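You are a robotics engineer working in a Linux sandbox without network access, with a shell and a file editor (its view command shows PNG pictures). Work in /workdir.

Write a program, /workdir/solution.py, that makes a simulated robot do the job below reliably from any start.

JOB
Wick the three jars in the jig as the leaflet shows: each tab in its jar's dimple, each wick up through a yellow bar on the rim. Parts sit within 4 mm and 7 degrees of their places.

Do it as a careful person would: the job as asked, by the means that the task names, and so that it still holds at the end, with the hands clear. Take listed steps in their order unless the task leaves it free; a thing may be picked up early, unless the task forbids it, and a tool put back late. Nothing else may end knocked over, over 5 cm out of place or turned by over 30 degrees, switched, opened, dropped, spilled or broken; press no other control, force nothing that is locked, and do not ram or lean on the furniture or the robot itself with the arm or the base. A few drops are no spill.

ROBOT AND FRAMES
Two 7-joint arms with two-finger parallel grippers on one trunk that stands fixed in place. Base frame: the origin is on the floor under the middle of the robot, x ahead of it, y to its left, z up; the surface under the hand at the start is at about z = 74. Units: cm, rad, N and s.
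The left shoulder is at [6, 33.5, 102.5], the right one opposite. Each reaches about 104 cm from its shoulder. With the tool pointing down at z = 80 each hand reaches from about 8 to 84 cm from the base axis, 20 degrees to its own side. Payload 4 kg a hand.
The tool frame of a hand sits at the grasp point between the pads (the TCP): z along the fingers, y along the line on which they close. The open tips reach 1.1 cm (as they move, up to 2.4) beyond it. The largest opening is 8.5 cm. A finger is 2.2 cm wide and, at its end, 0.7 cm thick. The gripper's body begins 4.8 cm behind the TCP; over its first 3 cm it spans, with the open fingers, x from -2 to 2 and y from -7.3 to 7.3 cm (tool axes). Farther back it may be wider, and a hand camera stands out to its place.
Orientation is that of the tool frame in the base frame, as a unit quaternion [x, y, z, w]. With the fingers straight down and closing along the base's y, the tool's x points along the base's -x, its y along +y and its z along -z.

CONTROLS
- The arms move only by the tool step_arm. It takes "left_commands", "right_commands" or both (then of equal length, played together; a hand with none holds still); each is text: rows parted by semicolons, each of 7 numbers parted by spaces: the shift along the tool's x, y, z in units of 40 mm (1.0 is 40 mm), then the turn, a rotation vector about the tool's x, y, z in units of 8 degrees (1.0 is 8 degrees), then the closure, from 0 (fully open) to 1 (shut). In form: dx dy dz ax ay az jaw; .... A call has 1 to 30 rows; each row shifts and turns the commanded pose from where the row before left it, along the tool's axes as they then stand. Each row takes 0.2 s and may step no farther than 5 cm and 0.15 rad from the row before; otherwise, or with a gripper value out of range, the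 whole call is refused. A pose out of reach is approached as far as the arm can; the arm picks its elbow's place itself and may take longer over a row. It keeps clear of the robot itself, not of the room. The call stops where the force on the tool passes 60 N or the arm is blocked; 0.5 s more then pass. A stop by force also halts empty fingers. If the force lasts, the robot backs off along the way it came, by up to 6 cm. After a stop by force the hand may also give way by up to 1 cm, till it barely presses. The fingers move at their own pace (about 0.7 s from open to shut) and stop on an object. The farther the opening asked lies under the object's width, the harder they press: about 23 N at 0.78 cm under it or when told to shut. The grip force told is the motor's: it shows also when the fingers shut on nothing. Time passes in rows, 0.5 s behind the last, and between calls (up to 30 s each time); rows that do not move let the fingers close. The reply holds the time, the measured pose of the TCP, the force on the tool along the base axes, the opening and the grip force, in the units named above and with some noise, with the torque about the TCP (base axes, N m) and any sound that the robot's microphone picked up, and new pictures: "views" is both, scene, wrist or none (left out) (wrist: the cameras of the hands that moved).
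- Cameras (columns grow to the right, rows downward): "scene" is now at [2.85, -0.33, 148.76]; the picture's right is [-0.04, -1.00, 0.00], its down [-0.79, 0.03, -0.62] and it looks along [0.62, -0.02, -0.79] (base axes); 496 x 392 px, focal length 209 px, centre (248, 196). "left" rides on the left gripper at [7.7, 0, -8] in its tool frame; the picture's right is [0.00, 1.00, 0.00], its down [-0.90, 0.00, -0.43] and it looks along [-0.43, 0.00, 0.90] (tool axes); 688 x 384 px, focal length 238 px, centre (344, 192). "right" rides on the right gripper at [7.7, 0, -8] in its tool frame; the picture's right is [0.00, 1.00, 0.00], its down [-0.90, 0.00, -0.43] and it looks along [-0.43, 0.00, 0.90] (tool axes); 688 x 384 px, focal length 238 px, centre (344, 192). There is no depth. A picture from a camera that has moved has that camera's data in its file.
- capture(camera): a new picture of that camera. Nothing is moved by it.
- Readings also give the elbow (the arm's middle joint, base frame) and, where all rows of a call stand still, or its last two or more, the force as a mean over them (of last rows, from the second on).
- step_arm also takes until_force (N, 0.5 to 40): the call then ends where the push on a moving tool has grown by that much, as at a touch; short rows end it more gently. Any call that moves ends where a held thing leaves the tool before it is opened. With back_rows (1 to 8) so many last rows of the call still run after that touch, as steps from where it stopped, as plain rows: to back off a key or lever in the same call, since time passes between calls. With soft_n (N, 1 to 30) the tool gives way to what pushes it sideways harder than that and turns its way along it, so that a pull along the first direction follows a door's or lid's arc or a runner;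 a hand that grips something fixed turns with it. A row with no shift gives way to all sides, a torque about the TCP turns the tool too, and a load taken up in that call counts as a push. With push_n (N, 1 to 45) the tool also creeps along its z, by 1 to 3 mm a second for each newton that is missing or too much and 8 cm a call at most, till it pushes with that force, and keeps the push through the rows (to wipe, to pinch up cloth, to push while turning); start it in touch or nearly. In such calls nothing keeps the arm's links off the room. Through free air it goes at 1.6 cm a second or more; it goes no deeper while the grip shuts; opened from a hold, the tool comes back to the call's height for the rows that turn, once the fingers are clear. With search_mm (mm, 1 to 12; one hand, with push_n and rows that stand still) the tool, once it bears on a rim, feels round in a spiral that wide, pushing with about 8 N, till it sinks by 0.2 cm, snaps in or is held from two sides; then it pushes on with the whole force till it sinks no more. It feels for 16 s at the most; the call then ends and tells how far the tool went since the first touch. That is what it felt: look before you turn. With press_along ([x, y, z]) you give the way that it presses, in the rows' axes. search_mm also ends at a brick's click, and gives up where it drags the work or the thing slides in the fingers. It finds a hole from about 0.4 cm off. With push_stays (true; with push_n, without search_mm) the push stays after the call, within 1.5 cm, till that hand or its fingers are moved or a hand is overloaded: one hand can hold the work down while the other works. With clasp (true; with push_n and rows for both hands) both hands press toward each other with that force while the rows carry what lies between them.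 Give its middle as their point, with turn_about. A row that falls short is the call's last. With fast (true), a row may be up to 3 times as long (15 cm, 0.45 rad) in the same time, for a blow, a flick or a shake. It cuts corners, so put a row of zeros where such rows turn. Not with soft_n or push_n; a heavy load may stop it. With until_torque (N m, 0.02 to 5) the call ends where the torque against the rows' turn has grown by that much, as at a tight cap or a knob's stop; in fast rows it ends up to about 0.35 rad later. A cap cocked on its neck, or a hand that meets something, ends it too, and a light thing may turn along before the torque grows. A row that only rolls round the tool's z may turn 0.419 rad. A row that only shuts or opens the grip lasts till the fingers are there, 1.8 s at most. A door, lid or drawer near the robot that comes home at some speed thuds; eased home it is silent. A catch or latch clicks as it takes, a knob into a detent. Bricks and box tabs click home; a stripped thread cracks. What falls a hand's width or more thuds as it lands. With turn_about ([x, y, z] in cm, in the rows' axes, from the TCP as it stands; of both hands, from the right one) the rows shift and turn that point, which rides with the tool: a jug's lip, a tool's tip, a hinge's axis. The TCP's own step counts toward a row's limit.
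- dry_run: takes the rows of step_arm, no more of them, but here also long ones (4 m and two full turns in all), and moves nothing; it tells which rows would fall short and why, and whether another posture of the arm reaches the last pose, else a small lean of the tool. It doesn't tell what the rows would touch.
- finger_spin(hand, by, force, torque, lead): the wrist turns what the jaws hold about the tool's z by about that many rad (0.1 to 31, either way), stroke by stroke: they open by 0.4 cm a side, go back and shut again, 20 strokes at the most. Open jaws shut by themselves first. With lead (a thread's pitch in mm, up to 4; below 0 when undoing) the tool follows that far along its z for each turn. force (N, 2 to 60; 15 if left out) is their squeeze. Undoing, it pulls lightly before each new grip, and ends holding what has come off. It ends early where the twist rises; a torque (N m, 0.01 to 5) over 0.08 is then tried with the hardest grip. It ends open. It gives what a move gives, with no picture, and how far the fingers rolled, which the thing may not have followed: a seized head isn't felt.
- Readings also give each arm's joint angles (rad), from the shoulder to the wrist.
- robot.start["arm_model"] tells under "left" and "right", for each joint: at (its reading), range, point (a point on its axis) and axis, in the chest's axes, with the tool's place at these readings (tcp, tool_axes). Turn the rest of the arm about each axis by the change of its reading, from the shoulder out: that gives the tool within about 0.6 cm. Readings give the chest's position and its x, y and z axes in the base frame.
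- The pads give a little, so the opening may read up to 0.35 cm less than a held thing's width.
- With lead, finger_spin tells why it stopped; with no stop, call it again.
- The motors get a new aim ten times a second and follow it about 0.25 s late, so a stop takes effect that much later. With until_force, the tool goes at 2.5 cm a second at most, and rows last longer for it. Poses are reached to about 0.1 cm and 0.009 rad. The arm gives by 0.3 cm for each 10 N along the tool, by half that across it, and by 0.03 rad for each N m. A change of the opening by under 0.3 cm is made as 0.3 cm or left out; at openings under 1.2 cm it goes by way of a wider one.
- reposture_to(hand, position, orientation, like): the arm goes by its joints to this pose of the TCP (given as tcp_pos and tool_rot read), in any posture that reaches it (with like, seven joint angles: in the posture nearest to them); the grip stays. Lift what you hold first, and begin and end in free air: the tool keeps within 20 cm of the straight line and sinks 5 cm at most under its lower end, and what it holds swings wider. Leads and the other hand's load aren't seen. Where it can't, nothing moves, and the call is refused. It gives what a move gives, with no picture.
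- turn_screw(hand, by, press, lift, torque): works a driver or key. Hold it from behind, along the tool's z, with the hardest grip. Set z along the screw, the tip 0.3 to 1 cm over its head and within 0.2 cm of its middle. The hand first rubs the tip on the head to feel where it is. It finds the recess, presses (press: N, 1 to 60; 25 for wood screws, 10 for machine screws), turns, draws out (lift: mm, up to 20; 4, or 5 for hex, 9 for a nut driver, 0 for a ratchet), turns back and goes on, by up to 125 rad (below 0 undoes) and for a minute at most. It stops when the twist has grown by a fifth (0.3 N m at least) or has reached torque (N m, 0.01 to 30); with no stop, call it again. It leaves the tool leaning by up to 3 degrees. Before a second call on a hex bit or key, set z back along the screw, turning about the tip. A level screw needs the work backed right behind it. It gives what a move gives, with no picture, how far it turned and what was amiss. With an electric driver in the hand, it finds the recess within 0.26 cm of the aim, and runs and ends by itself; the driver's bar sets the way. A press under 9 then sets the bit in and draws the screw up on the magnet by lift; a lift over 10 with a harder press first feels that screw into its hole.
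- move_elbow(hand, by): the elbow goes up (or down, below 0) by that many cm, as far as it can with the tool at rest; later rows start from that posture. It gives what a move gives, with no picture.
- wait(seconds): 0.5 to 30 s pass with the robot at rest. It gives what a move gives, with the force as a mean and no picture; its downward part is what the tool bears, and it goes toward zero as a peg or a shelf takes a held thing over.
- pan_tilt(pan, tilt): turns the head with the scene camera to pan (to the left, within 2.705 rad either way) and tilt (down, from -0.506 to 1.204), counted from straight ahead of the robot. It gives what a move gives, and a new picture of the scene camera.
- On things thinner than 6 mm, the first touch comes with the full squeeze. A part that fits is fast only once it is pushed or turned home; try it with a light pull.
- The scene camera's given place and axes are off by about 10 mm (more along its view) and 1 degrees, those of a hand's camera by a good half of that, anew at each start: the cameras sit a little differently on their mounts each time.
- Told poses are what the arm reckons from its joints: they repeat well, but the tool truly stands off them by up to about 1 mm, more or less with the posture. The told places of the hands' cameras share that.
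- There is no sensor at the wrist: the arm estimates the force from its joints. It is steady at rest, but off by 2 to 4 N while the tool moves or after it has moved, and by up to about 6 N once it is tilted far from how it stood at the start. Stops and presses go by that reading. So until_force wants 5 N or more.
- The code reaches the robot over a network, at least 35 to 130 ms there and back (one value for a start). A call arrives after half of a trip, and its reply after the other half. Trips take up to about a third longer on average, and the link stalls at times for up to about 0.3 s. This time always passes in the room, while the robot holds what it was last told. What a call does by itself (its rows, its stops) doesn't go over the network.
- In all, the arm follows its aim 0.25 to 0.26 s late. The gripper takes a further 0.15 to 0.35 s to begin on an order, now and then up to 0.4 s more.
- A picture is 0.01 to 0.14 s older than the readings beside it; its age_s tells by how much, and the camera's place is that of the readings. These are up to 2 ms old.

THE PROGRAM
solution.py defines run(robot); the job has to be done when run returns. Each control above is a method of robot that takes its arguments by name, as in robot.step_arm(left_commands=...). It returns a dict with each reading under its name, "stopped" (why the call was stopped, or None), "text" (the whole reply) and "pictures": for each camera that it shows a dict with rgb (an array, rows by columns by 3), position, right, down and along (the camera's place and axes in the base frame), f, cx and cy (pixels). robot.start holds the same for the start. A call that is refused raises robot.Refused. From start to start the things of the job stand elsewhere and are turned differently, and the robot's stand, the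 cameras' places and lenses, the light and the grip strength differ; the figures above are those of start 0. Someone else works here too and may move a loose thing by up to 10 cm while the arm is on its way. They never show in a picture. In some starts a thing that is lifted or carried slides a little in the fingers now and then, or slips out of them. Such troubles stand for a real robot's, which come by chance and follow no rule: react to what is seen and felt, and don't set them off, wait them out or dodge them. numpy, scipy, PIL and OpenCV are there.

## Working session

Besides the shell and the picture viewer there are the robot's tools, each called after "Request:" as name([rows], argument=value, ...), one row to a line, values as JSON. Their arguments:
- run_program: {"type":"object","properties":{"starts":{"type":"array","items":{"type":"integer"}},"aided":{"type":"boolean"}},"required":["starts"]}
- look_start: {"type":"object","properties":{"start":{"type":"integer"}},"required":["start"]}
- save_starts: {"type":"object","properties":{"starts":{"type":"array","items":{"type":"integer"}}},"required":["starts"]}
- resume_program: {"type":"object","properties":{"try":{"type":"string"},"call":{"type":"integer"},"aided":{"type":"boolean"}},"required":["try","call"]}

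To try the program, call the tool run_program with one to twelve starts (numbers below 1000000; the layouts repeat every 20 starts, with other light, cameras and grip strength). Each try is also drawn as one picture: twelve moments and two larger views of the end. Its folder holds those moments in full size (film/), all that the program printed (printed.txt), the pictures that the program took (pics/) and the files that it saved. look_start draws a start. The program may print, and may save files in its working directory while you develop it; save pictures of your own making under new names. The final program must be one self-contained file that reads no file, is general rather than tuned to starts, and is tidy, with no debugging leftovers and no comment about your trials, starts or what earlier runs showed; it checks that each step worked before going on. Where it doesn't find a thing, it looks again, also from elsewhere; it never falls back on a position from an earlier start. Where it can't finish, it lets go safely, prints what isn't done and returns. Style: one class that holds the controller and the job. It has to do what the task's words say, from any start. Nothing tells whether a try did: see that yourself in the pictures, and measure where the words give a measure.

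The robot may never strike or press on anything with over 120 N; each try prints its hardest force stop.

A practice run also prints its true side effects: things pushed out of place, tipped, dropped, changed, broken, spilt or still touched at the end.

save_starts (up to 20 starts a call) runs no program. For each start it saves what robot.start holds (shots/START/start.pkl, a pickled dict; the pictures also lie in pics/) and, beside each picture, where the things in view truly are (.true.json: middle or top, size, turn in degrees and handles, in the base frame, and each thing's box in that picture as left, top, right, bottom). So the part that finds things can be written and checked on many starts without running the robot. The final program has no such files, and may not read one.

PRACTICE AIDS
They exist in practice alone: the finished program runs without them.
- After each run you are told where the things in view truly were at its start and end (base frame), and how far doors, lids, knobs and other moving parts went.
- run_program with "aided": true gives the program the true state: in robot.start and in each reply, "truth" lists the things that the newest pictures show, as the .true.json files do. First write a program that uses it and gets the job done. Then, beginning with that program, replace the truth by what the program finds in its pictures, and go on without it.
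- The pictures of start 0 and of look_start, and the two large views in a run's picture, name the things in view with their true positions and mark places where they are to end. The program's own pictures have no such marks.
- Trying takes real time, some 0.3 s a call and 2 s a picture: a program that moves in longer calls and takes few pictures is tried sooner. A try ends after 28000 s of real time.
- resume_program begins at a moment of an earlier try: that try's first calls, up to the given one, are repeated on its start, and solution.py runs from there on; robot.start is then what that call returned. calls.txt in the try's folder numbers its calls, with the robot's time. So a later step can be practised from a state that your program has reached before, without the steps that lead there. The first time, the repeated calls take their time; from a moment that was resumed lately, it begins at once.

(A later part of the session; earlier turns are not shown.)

```bash
cd /workdir && wc -l src/* && cat src/a_head.py src/b1_views.py
```

```text
  133 src/a_head.py
  183 src/b1_views.py
  195 src/b2_find.py
  149 src/b3_scan.py
  225 src/c_motion.py
  227 src/d_look.py
  315 src/e_job.py
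   62 src/z_log.py
 1489 total
"""Wick three candle jars: jars into the jig, wicks into the jars, bars over the wicks.

Lengths are in cm, angles in rad, places in the base frame unless a name says otherwise.
"""
import itertools
from types import SimpleNamespace as Record

import cv2
import numpy as np
from scipy import ndimage
from scipy.spatial.transform import Rotation

# The parts.
TRAY_HALF, TRAY_FLOOR, TRAY_LIP = np.array([12.5, 11.0]), 0.4, 1.3
JIG_HALF, JIG_HEIGHT = np.array([13.5, 4.75]), 2.6
POCKET_PITCH, POCKET_FLOOR, POCKET_MOUTH = 8.5, 1.2, 3.0
JAR_RADIUS, JAR_HEIGHT, DIMPLE_FLOOR = 2.8, 5.8, 0.6
WICK_LENGTH, WICK_WIDTH, TAB_RADIUS = 8.6, 0.3, 1.0
BAR_HALF, BAR_HEIGHT, BAR_FEET = np.array([3.7, 0.8]), 1.5, 0.5
LEAFLET_HALF, LEAFLET_HEIGHT, LEAFLET_SLOPE = 26.0, 27.0, 0.35
# Each body as half sizes of a rectangle, a radius around that, and a height.
BODIES = {"tray": (TRAY_HALF, 0.0, TRAY_LIP), "jig": (JIG_HALF, 0.0, JIG_HEIGHT),
          "jar": (np.zeros(2), JAR_RADIUS, JAR_HEIGHT), "wick": (np.zeros(2), 0.6, WICK_LENGTH),
          "bar": (BAR_HALF, 0.0, BAR_HEIGHT)}
KINDS = ("jar", "wick", "bar")

# The robot.
HANDS = ("left", "right")
HAND_FOR = {"jar": "left", "wick": "right", "bar": "right"}
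SIDE = {"left": 1, "right": -1}
FULL_GAP = 8.5
CAMERA = np.array([7.7, 0.0, -8.0])
TRAVEL_HEIGHT = 17.5
TRIES = 8
# Views of a point for the left hand, mirrored for the right: heading and lean of the tool in
# degrees, and the camera's offset from the point.
OVERVIEW = [(0, 25, (0, 0, 38))]
VANTAGES = [(0, 25, (0, 0, 32)), (70, 25, (7, -3, 28)), (110, 0, (-2, 8, 28)), (0, 42, (-7, 0, 28)),
            (-70, 10, (0, -9, 28))]
INSPECTION = [(0, 25, (-4, 11, 29)), (0, 30, (-11, 0, 29)), (0, 25, (-4, -11, 29))]
UP = np.array([0.0, 0.0, 1.0])
DEG = np.pi / 180


def unit(v):
    return v / np.linalg.norm(v, axis=-1, keepdims=True)


def turn(rotvec):
    return Rotation.from_rotvec(rotvec).as_matrix()


def rotvec(matrix):
    return Rotation.from_matrix(matrix).as_rotvec()


def level(angle):
    """The horizontal unit vector at this bearing."""
    return np.stack([np.cos(angle), np.sin(angle), np.zeros_like(angle)], -1)


def spin(yaw):
    return turn(np.multiply.outer(yaw, UP))


def bearing(v):
    return np.arctan2(v[..., 1], v[..., 0])


def tilt(axes):
    return np.arccos(np.clip(axes[2, 2], -1, 1))


def wrap(angle, period=2 * np.pi):
    return (angle + period / 2) % period - period / 2


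def tool_axes(heading, lean):
    """Fingers down, leaning toward `heading`, with the camera on that side of the hand."""
    x = np.cos(lean) * level(heading) + np.sin(lean) * UP
    z = np.sin(lean) * level(heading) - np.cos(lean) * UP
    return np.stack([x, np.cross(z, x), z], -1)


def tip_reach(gap):
    """How far the finger tips stand beyond the TCP; they swing on links of 5.7 cm."""
    return np.sqrt(5.7 ** 2 - (gap / 2 - 0.5) ** 2) - 3.3


def hand_hull(gap):
    """Points on the outside of fingers, body and camera, in the tool frame."""
    tip, half = tip_reach(gap), gap / 2
    knuckle = 4.6 + 0.32 * gap
    slabs = [(tip, 1.1, half, half + 0.7), (tip - 0.5, 1.1, half, half + 0.7),
             (tip - 1.1, 1.1, half, half + 1.35), (tip - 2.2, 1.1, half, half + 1.4),
             (tip - 3.7, 1.4, half, half + 2.0), (-4.8, 2.0, 0.0, knuckle - 0.8),
             (-6.3, 2.0, 0.0, knuckle), (-7.8, 3.8, 0.0, knuckle), (-10.5, 3.8, 0.0, 4.0),
             (-14.0, 4.6, 0.0, 4.6), (-20.0, 5.5, 0.0, 5.5), (-27.0, 6.0, 0.0, 6.0)]
    points = [(x, side * y, z) for z, wide, inner, outer in slabs for side in (-1, 1)
              for x in np.linspace(-wide, wide, 5)
              for y in np.linspace(inner, outer, 2 + int(outer - inner))]
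    points += [(x, y, z) for x, z in ((5.5, -8.0), (7.7, -7.5), (9.8, -7.5), (10.5, -10.5))
               for y in np.linspace(-6.5, 6.5, 11)]
    return np.array(points)


def beside(thing, points):
    """Signed distance of points from a thing's outline, seen along its own z."""
    half, radius, _ = BODIES[thing.kind]
    out = np.abs((points - thing.at) @ thing.axes[:, :2]) - half
    return np.linalg.norm(np.maximum(out, 0), axis=-1) + np.minimum(out.max(-1), 0) - radius


def distance_to(thing, points):
    """Roughly how far points are from a thing; below zero inside it."""
    x, y, z = np.moveaxis((points - thing.at) @ thing.axes, -1, 0)
    if thing.kind == "leaflet":
        return np.max([LEAFLET_SLOPE * z - x, np.abs(y) - LEAFLET_HALF, z - LEAFLET_HEIGHT], 0)
    out = beside(thing, points)
    if thing.kind == "tray":
        out = np.abs(out + 0.35) - 0.35
    return np.maximum(out, np.maximum(-z, z - BODIES[thing.kind][2]))


def middle(thing):
    return thing.at + thing.axes[:, 2] * BODIES[thing.kind][2] / 2


def heights(thing):
    """The heights of a thing's lowest and highest point."""
    half, radius, height = BODIES[thing.kind]
    reach = np.abs(thing.axes[2]) @ [*half, height / 2] + radius * np.sin(tilt(thing.axes))
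    return middle(thing)[2] - reach, middle(thing)[2] + reach


# ---------------------------------------------------------------------- pictures


def blur(image, sigma):
    return cv2.GaussianBlur(image, (0, 0), sigma)


def place_camera(view, mount):
    """Put a view's camera where it is told to be, corrected by the mount's shift and turn."""
    place, axes = view.told
    view.place, view.axes = place + axes @ mount[:3], axes @ turn(mount[3:])
    return view


def project(view, points):
    seen = (points - view.place) @ view.axes
    return view.f * seen[..., :2] / np.maximum(seen[..., 2:], 0.5) + view.centre


def rays(view, pixels):
    flat = (pixels - view.centre) / view.f
    return unit(np.concatenate([flat, np.ones_like(flat[..., :1])], -1) @ view.axes.T)


def on_plane(view, pixels, height):
    """Where the rays through these pixels meet a level plane."""
    ways = rays(view, pixels)
    return view.place + ways * (height - view.place[2]) / np.minimum(ways[..., 2:], -0.05)


def pick(image, pixels, how=cv2.INTER_LINEAR):
    """The image's values at these pixels; zero outside."""
    flat = pixels.reshape(-1, 2).astype(np.float32)
    padded = np.concatenate([flat, np.zeros((-len(flat) % 512, 2), np.float32)])
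    values = cv2.remap(image, padded.reshape(-1, 512, 2), None, how)
    return values.reshape(len(padded), -1)[:len(flat)].reshape(pixels.shape[:-1] + image.shape[2:])


def in_sight(view, points):
    return pick(view.free, project(view, points), cv2.INTER_NEAREST) > 0


def grid(centre, half, step, height):
    """A level lattice of points; its first index runs along x."""
    half = np.broadcast_to(half, 2)
    x, y = (centre[i] + step * np.arange(-int(half[i] / step), int(half[i] / step) + 1)
            for i in range(2))
    return np.stack(np.broadcast_arrays(x[:, None], y[None], height), -1)


def peak_offset(before, at, after):
    return (before - after) / (2 * np.minimum(before - 2 * at + after, -1e-9))


def hide_hand(view, margin):
    """Mark the pixels that the hand's own fingers and body leave free."""
    view.free = np.zeros(view.rgb.shape[:2], np.uint8)
    view.free[4:-4, 4:-4] = 1
    if view.tool is None:
        return view
    place, axes = view.tool
    tip, half = tip_reach(view.gap), view.gap / 2
    knuckle = 4.6 + 0.32 * view.gap
    pad = [(tip, 1.1, half, half + 0.7), (tip - 1.1, 1.1, half, half + 1.35),
           (tip - 3.8, 1.1, half, half + 1.4)]
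    link = [(tip - 3.7, 1.9, half, half + 1.2), (-6.6, 1.9, 0.8, 2.2)]
    outer = [(tip - 3.5, 1.4, half + 0.7, half + 2.0), (-6.0, 1.7, 2.0, knuckle + 0.7),
             (-7.5, 1.7, 1.0, knuckle + 0.7)]
    palm = [(-6.2, 3.6, 0.0, 1.2), (-8.0, 3.8, 0.0, 3.8)]
    for piece in (pad, link, outer, palm):
        for side in (-1, 1):
            corners = np.array([(x, side * y, z) for z, wide, *ys in piece
                                for x in (-wide, wide) for y in ys])
            hull = cv2.convexHull(np.round(project(view, place + corners @ axes.T)).astype(np.int32))
            cv2.fillPoly(view.free, [hull], 0)
            cv2.polylines(view.free, [hull], True, 0, 2 * margin)
    return view


def tint(view, wood):
    """Colour channels in which the table's wood reads zero."""
    red, green, blue = np.moveaxis(view.log - wood.astype(np.float32), 2, 0)
    view.teal, view.yellow = green - red, (red + green) / 2 - blue
    view.colour = np.dstack([view.light, 1.5 * view.teal, 1.5 * view.yellow])
    view.outlines = None
    return view


def wood_colour(views, table):
    """The table's colour in these views, apart from its brightness."""
    points = grid((55.0, 0.0), (22.0, 45.0), 1.0, table)
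    colours = np.concatenate([pick(view.log, project(view, points))[in_sight(view, points)]
                              for view in views])
    colours -= colours.mean(1, keepdims=True)
    return np.median(colours[colours[:, 0] - colours[:, 1] > -0.15], 0)


def make_view(picture, mount, tool=None, gap=None):
    """A picture with its camera and, for a hand's camera, that hand's pose and opening."""
    told = (np.array(picture["position"], float),
            np.array([picture["right"], picture["down"], picture["along"]], float).T)
    view = Record(told=told, f=float(picture["f"]), rgb=np.asarray(picture["rgb"]), tool=tool, gap=gap,
                  centre=np.array([picture["cx"], picture["cy"]]) - 0.5)
    view.log = np.log(blur(view.rgb.astype(np.float32), 0.6) + 12)
    view.light = view.log.mean(2)
    return hide_hand(place_camera(view, mount), 4)


def match_specks(views, centre, height, reach):
    """Pixels (speck, view, 2) at which specks of the work surface appear, and which were seen."""
    step, patch = 0.09, 12
    reach = int(reach / step)
    points = grid(centre, 26.0, step, height)
    plans, usable = [], []
    for view in views:
        plan = blur(pick(view.light, project(view, points), cv2.INTER_CUBIC), 1.0)
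        plans.append(plan - blur(plan, 6.0))
        usable.append(cv2.erode(in_sight(view, points).astype(np.uint8),
                                np.ones((3 * patch, 3 * patch)), borderValue=0))
    inside = np.zeros_like(usable[0])
    inside[reach + patch:-reach - patch, reach + patch:-reach - patch] = 1
    pixels, seen = [], []
    for first in (0, 1):
        corners = cv2.goodFeaturesToTrack(plans[first], 200, 0.005, 12, blockSize=9,
                                          mask=usable[first] * inside)
        for j, i in corners[:, 0].astype(int):
            template = plans[first][i - patch:i + patch + 1, j - patch:j + patch + 1]
            pixels.append(np.zeros((len(views), 2)))
            seen.append(np.zeros(len(views), bool))
            for k, view in enumerate(views):
                wide = patch + reach
                fit = cv2.matchTemplate(plans[k][i - wide:i + wide + 1, j - wide:j + wide + 1],
                                        template, cv2.TM_CCOEFF_NORMED)
                a, b = np.unravel_index(fit.argmax(), fit.shape)
                if (fit[a, b] > 0.8 and 0 < min(a, b) and max(a, b) < 2 * reach
                        and usable[k][i + a - reach, j + b - reach]):
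                    shift = [a - reach + peak_offset(*fit[a - 1:a + 2, b]),
                             b - reach + peak_offset(*fit[a, b - 1:b + 2]), 0]
                    pixels[-1][k], seen[-1][k] = project(view, points[i, j] + step * np.array(shift)), True
    enough = np.sum(seen, 1) >= 3
    return np.array(pixels)[enough], np.array(seen)[enough]


def triangulate(views, pixels, seen):
    square, right = 0.0, 0.0
    for k, view in enumerate(views):
        ways = rays(view, pixels[:, k])
        across = (np.eye(3) - ways[:, :, None] * ways[:, None]) * seen[:, k, None, None]
        square, right = square + across, right + across @ view.place
    return np.linalg.solve(square + 1e-9 * np.eye(3), right[..., None])[..., 0]


def settle(misfit, start, scales):
    """Parameters that make a misfit small and stay near zero; misses beyond each scale count little."""
    best, nudges = np.array(start, float), 0.01 * np.eye(len(start))
    for scale in scales:
        miss = misfit(best)
        slopes = np.stack([misfit(best + nudge) - miss for nudge in nudges]) / 0.01
        weighted = slopes / (1 + (miss / scale) ** 2)
        best = best - np.linalg.solve(weighted @ slopes.T + np.eye(len(best)), weighted @ miss + best)
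    return best


def calibrate(views, centre, height):
    """The camera's mount that makes these views agree, the specks' places and the misfit in pixels."""
    change, spread, noise = np.zeros(6), np.repeat([0.6, 0.6 * DEG], 3), 0.3

    def misfit(change):
        for view in views:
            place_camera(view, change * spread)
        specks = triangulate(views, pixels, seen)
        misses = np.stack([project(view, specks) for view in views], 1) - pixels
        return misses[seen].ravel() / noise

    for reach, scales in ((3.5, np.geomspace(15, 1.5, 12)), (0.6, np.geomspace(3, 1, 8))):
        pixels, seen = match_specks(views, centre, height, reach)
        change = settle(misfit, change, scales)
        left = noise * np.median(np.abs(misfit(change)))
    for view in views:
        hide_hand(view, 4)
    return change * spread, triangulate(views, pixels, seen), left
```

```bash
cd /workdir && cat src/b2_find.py src/b3_scan.py
```

```text
# ---------------------------------------------------------------------- shapes in pictures


def circle(radius, height, count, centre=0.0):
    """Points and tangents of a level circle in a part's own frame."""
    angles = (np.arange(count) + 0.5) * 2 * np.pi / count
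    return np.stack([radius * level(angles) + [centre, 0.0, height], level(angles + np.pi / 2)])


def line(start, end, count):
    points = np.linspace(start, end, count)
    return np.stack([points, np.broadcast_to(unit(points[-1] - points[0]), points.shape)])


def edge(view, before, at, after):
    step = np.linalg.norm(pick(view.colour, before) - pick(view.colour, after), axis=-1)
    return step / (step + 0.2)


def stripe(view, before, at, after):
    before, at, after = (pick(view.colour, pixels) for pixels in (before, at, after))
    step = np.linalg.norm(at - (before + after) / 2, axis=-1)
    return step / (step + 0.12)


def bright_stripe(view, before, at, after):
    before, at, after = (pick(view.light, pixels) for pixels in (before, at, after))
    rise = at - (before + after) / 2 - 0.3 * np.abs(before - after)
    return rise / (np.abs(rise) + 0.12)


def trace(views, contours, at, axes):
    """How well a part's contours show, from 0 to 1, for a batch of its poses.

    A contour is a curve, the measure to take across it, and how far to either side to look.
    """
    total, count = 0.0, 0.0
    for curve, measure, width in contours:
        points, tangents = curve[:, None] @ np.swapaxes(axes, -1, -2)
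        points = points + at[:, None]
        for view in views:
            pixels = project(view, points)
            way = (project(view, points + 0.2 * tangents) - pixels) / 0.2
            scale = view.f / np.maximum((points - view.place) @ view.axes[:, 2], 1.0)
            length = np.linalg.norm(way, axis=-1) + 1e-6
            side = way[..., ::-1] * [1, -1] * (np.hypot(width * scale, 1.3) / length)[..., None]
            weight = pick(view.free, pixels, cv2.INTER_NEAREST) * np.minimum(2.5 * length / scale, 1) ** 2
            total = total + (weight * measure(view, pixels - side, pixels, pixels + side)).sum(1)
            count = count + weight.sum(1)
    return total / np.maximum(count, 0.33 * len(views) * sum(c[0].shape[1] for c in contours))


def rim_contours(count=64):
    rim = JAR_HEIGHT - 0.05
    return [(circle(JAR_RADIUS - 0.16, rim, count), stripe, 0.2),
            (circle(JAR_RADIUS + 0.04, rim, count * 2 // 3), edge, 0.0)]


def tab_contours(count=32):
    return [(circle(TAB_RADIUS, 0.1, count), edge, 0.0)]


def stick_contours(count=28, low=1.0):
    return [(line(low * UP, (WICK_LENGTH - 0.3) * UP, count), bright_stripe, 0.25)]


def wick_contours(count=32):
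    return tab_contours(count) + stick_contours(count)


def pocket_contours(slots, count=40):
    return [(circle(POCKET_MOUTH, JIG_HEIGHT, count, slot * POCKET_PITCH), edge, 0.0) for slot in slots]


def jig_contours(empty):
    """The jig's upper outline and the mouths of its empty pockets."""
    (long, wide), top = JIG_HALF, JIG_HEIGHT
    sides = [line((1 - long, s * wide, top), (long - 1, s * wide, top), 36) for s in (-1, 1)]
    sides += [line((s * long, 1 - wide, top), (s * long, wide - 1, top), 24) for s in (-1, 1)]
    return [(np.concatenate(sides, 1), edge, 0.0)] + pocket_contours(empty)


def climb(score, start, step, halvings=5):
    """The nearest summit of a score that takes batches of parameters, and its height."""
    best, step = np.array(start, float), np.array(step, float)
    moves = np.stack(np.meshgrid(*[[0, -1, 1]] * len(best), indexing="ij"), -1).reshape(-1, len(best))
    for _ in range(halvings + 1):
        for _ in range(4):
            values = score(best + moves * step)
            best = best + moves[values.argmax()] * step
            if values.argmax() == 0:
                break
        step = step / 2
    return best, values.max()


def fit_contours(views, contours, at, axes, spread):
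    """Fit contours near a pose; `spread` is how far it may shift and turn, by base axis."""
    spread = np.array(spread, float)
    free = np.flatnonzero(spread)
    pivot = np.concatenate([curve[0] for curve, _, _ in contours]).mean(0)
    lever = max(np.linalg.norm(curve[0] - pivot, axis=1).max() for curve, _, _ in contours)

    def poses(values):
        change = np.zeros((len(values), 6))
        change[:, free] = values
        turned = turn(change[:, 3:]) @ axes
        return at + axes @ pivot + change[:, :3] - turned @ pivot, turned

    def score(values):
        return trace(views, contours, *poses(values)) - 0.04 * ((values / spread[free]) ** 2).sum(1)

    starts = np.zeros((13 * 13, len(free)))
    starts[:, :2] = grid((0, 0), 6, 1, 0.0).reshape(-1, 3)[:, :2] * spread[:2] / 4
    best, _ = climb(score, starts[score(starts).argmax()], np.repeat([0.12, 0.15 / lever], 3)[free], 3)
    at, axes = poses(best[None])
    return at[0], axes[0], trace(views, contours, at, axes)[0]


def sweep(views, contours, points):
    """How well the contours of an upright part show at each point of a lattice."""
    flat = points.reshape(-1, 3)
    return np.concatenate([trace(views, contours, flat[i:i + 2000], np.eye(3))
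                           for i in range(0, len(flat), 2000)]).reshape(points.shape[:-1])


def summits(values, apart, count):
    """Indices of the highest local maxima of a map, the best first."""
    found = np.argwhere(values == ndimage.maximum_filter(values, 2 * apart + 1))
    return [tuple(i) for i in found[np.argsort(-values[tuple(found.T)])][:count]]


def bar_blocks():
    """The corners of the bar's body and of its two feet."""
    arc = 0.4 * level(np.array([0, 45, 90]) * DEG)[:, :2] + BAR_HALF - 0.4
    body = [(a * x, b * y, z) for x, y in arc for a in (-1, 1) for b in (-1, 1)
            for z in (BAR_FEET, BAR_HEIGHT)]
    feet = [[(side * x, y, z) for x in (0.8, 2.25) for y in (-0.55, 0.55) for z in (0.0, 1.0)]
            for side in (-1, 1)]
    return [np.array(block) for block in (body, *feet)]


def yellow_outlines(view):
    """The outlines of the yellow patches, without the stretches that border on hidden pixels."""
    if view.outlines is None:
        near = np.ones((7, 7))
        between = 0.42 * cv2.dilate(view.yellow, near) + 0.58 * cv2.erode(view.yellow, near)
        inside = (view.yellow > np.clip(between, 0.25, 0.6)) | (cv2.erode(view.yellow, near) > 0.25)
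        patches = (inside & (view.free > 0)).astype(np.uint8)
        clear = cv2.erode(view.free, np.ones((3, 3)))
        found = [c[:, 0] for c in cv2.findContours(patches, cv2.RETR_EXTERNAL, cv2.CHAIN_APPROX_NONE)[0]]
        found = [c[clear[c[:, 1], c[:, 0]] > 0].astype(np.float32) for c in found]
        view.outlines = [c for c in found if len(c) > 25]
    return view.outlines


def beyond_bar(view, pixels, at, axes, blocks):
    """How far these pixels lie outside the silhouette of a bar at this pose."""
    least = np.inf
    for block in blocks:
        hull = cv2.convexHull(project(view, at + block @ axes.T).astype(np.float32))[:, 0]
        normals = unit(np.roll(hull, -1, 0) - hull)[:, ::-1] * [1, -1]
        least = np.minimum(least, (pixels @ normals.T - (hull * normals).sum(1)).max(1))
    return least + 0.3


def fit_bar(views, at, axes, spread):
    """Fit a bar to the yellow outlines; `spread` is how far it may shift and turn, by base axis."""
    blocks, spread, middle = bar_blocks(), np.array(spread, float), at + axes[:, 2]
    used = []
    for view in views:
        scale = view.f / np.linalg.norm(middle - view.place)
        pixels = np.concatenate([np.zeros((0, 2)), *yellow_outlines(view)])
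        used.append((view, pixels[beyond_bar(view, pixels, at, axes, blocks) < 0.9 * scale],
                     1.0 + 0.04 * scale))
    if sum(len(pixels) for _, pixels, _ in used) < 25:
        return at, axes, 0.0

    def pose(change):
        turned = turn(change[3:] * spread[3:]) @ axes
        return middle + change[:3] * spread[:3] - turned[:, 2], turned

    def misfit(change):
        return np.concatenate([beyond_bar(view, pixels, *pose(change), blocks) / noise
                               for view, pixels, noise in used])

    change = settle(misfit, np.zeros(6), (6.0, 4.0, 3.0, 2.0, 1.5, 1.0, 1.0, 1.0))
    match = np.exp(-misfit(change) ** 2 / 2).mean()
    at, axes = pose(change)
    spine = at + line((-3.2, 0.0, 1.0), (3.2, 0.0, 1.0), 12)[0] @ axes.T
    yellow = np.concatenate([pick(view.yellow, project(view, spine))[in_sight(view, spine)]
                             for view in views] + [[0.0]])
    return at, axes, match * min(1, 1.25 * np.mean(yellow > 0.28))


# ---------------------------------------------------------------------- searching the table


def mean_over(views, points, channel):
    """The mean of a channel over the views that see each point, and how many do."""
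    total, count = 0.0, 0
    for view in views:
        pixels = project(view, points).astype(np.float32)
        seen = pick(view.free, pixels, cv2.INTER_NEAREST)
        total, count = total + seen * pick(channel(view), pixels), count + seen
    return total / np.maximum(count, 1), count


def find_trays(views, table):
    """Centre and yaw of each teal tray that is seen whole, from right to left."""
    step = 0.25
    points = grid((60.0, 0.0), (35.0, 70.0), step, table + TRAY_LIP - 0.2)
    teal = mean_over(views, points, lambda view: view.teal)[0] > 0.3
    labels, count = ndimage.label(ndimage.binary_opening(teal, iterations=2))
    trays = []
    for label in range(1, count + 1):
        centre, size, angle = cv2.minAreaRect(points[labels == label][:, :2].astype(np.float32))
        if np.abs(np.sort(size) - 2 * np.sort(TRAY_HALF)).max() < 2.0:
            trays.append((np.array([*centre, table]), (angle + 90 * (size[0] < size[1])) * DEG))
    return sorted(trays, key=lambda tray: tray[0][1])


def find_border(views, start, way, span, length, measure):
    """The clearest straight border on the table that crosses a path: a point, its bearing, a score."""
    curve = line((0.0, -length / 2, 0.0), (0.0, length / 2, 0.0), 40)
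    far, yaw = (a.ravel() for a in np.meshgrid(np.arange(0, span, 0.15), np.arange(-14, 15, 0.7) * DEG))
    places = start + np.outer(far, level(way))
    scores = trace(views, [(curve, measure, 0.1)], places, spin(way + yaw))
    return places[scores.argmax()], way + yaw[scores.argmax()], scores.max()


def to_paper(view, before, at, after):
    """A step to something lighter and less brown on the curve's right."""
    step = (pick(view.colour, before) - pick(view.colour, after)) @ np.float32([1.0, 0.0, -1.0])
    return step / (np.abs(step) + 0.3)


def find_jig(views, table, centre, half, empty, filled):
    """The jig, with jars in the filled slots: its place, axes and score."""
    step = 0.25
    points = grid(centre, np.add(half, POCKET_PITCH), step, table)
    mouths = sweep(views, pocket_contours([0], 16), points)
    rims = sweep(views, rim_contours(14), points + POCKET_FLOOR * UP) if filled else None
    places, yaws = [], []
    for yaw in np.arange(-90, 90, 2) * DEG:
        pitch = POCKET_PITCH / step * level(yaw)[:2]
        rows = sum(ndimage.shift(rims if slot in filled else mouths, -slot * pitch, order=1)
                   for slot in (-1, 0, 1))
        for i in summits(rows, 8, 6):
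            places.append(points[i])
            yaws.append(yaw)
    contours, axes = jig_contours(empty), spin(np.array(yaws))
    return max((fit_contours(views, contours, places[i], axes[i], (0.6, 0.6, 0, 0, 0, 0.06))
                for i in np.argsort(-trace(views, contours, np.array(places), axes))[:5]),
               key=lambda fit: fit[2])


def find_upright(views, contours, points):
    """Fits of an upright, round part at the likeliest points of a lattice."""
    scores = sweep(views, contours(14), points)
    return [fit_contours(views, contours(), points[i], np.eye(3), (0.4, 0.4, 0, 0, 0, 0))
            for i in summits(scores, 8, 10)]


def find_rods(volume, points, length, count):
    """Middles and directions of straight rods that lie in the highs of a volume."""
    corner, step = points[0, 0, 0], points[1, 0, 0, 0] - points[0, 0, 0, 0]

    def way(angles):
        return np.cos(angles[:, 1:]) * level(angles[:, 0]) + np.sin(angles[:, 1:]) * UP

    def along(rods, share=1.0):
        spots = rods[:, None, :3] + np.linspace(-0.5, 0.5, 15)[:, None] * share * length * way(rods[:, 3:])[:, None]
        return ndimage.map_coordinates(volume, np.moveaxis((spots - corner) / step, -1, 0), order=1).mean(1)

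    angles = np.array([(yaw, rise) for rise in np.arange(0, 90, 7) * DEG
                       for yaw in np.arange(0, 2 * np.pi, 7 * DEG / np.cos(rise))])
    seeds = []
    for i in summits(volume, 3, 150):
        rods = np.column_stack([np.tile(points[i], (len(angles), 1)), angles])
        scores = along(rods, 0.5)
        seeds.append((scores.max(), rods[scores.argmax()]))
    found = []
    for score, seed in sorted(seeds, key=lambda seed: -seed[0]):
        if score < 0.2 or len(found) == count:
            break
        if any(abs((seed[:3] - at) @ to) < length / 2 + 0.3
               and np.linalg.norm(np.cross(seed[:3] - at, to)) < 3 * step for at, to in found):
            continue
        slid = seed + np.outer(np.linspace(-0.5, 0.5, 21) * length, [*way(seed[None, 3:])[0], 0, 0])
        rod = climb(along, slid[along(slid).argmax()], (step, step, step, 0.06, 0.06), 2)[0]
        found.append((rod[:3], way(rod[None, 3:])[0]))
    return found


def lattice(centre, half, step, low, high):
    return np.stack([grid(centre, half, step, z) for z in np.arange(low, high, step)], 2)


def find_bars(views, centre, half, table, supports):
    """Fits of bars that rest on any of their long faces, or lie aslant."""
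    points = lattice(centre, half, 0.4, table, table + 12)
    share, count = mean_over(views, points, lambda view: (view.yellow > 0.3).astype(np.float32))
    volume = ndimage.gaussian_filter(((share > 0.75) & (count > 1)).astype(np.float32), 1.2)
    fits = []
    for spot, way in find_rods(volume, points, 2 * BAR_HALF[0], 8):
        flat, tries = spin(bearing(way)), []
        support = min(supports(spot), key=lambda height: abs(height + 0.9 - spot[2]))
        for quarter in range(4):
            roll = turn([quarter * np.pi / 2, 0, 0])
            rest = [*spot[:2], support + (BAR_HALF[1] if quarter % 2 else BAR_HEIGHT / 2)]
            tries.append(fit_bar(views, rest - (flat @ roll)[:, 2] * BAR_HEIGHT / 2, flat @ roll,
                                 (1, 1, 0, 0, 0, 0.3)))
            aslant = flat @ turn([0, -np.arcsin(way[2]), 0]) @ roll
            at, axes, score = fit_bar(views, spot - aslant[:, 2] * 0.9, aslant, (1, 1, 1, 0.2, 0.2, 0.3))
            tries.append((at, axes, score - 0.2))
        fits.append(max(tries, key=lambda fit: fit[2]))
    return fits


def pointing(way):
    """Axes with z along this way and y level."""
    return spin(bearing(way)) @ turn([0, np.arccos(np.clip(way[2], -1, 1)), 0])


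def find_fallen_wicks(views, centre, half, table):
    """Fits of wicks that lie or lean in any direction."""
    def thin_lights(view):
        rise = cv2.morphologyEx(view.light, cv2.MORPH_TOPHAT, np.ones((7, 7)))
        return blur(rise / (rise + 0.15), 0.8)

    points = lattice(centre, half, 0.2, table, table + 11)
    share, count = mean_over(views, points, thin_lights)
    fits = []
    for spot, way in find_rods(share * (count > 2), points, WICK_LENGTH - 0.6, 10):
        ends = [(spot + (slide - WICK_LENGTH / 2) * to, pointing(to))
                for to in (way, -way) for slide in np.arange(-1.5, 1.6, 0.15)]
        at, axes = (np.array(column) for column in zip(*ends))
        best = trace(views, wick_contours(), at, axes).argmax()
        at, axes, score = fit_contours(views, wick_contours(), at[best], axes[best], (0.4, 0.4, 0.4, 0.1, 0.1, 0))
        fits.append((at, pointing(axes[:, 2]), score))
    return fits
```

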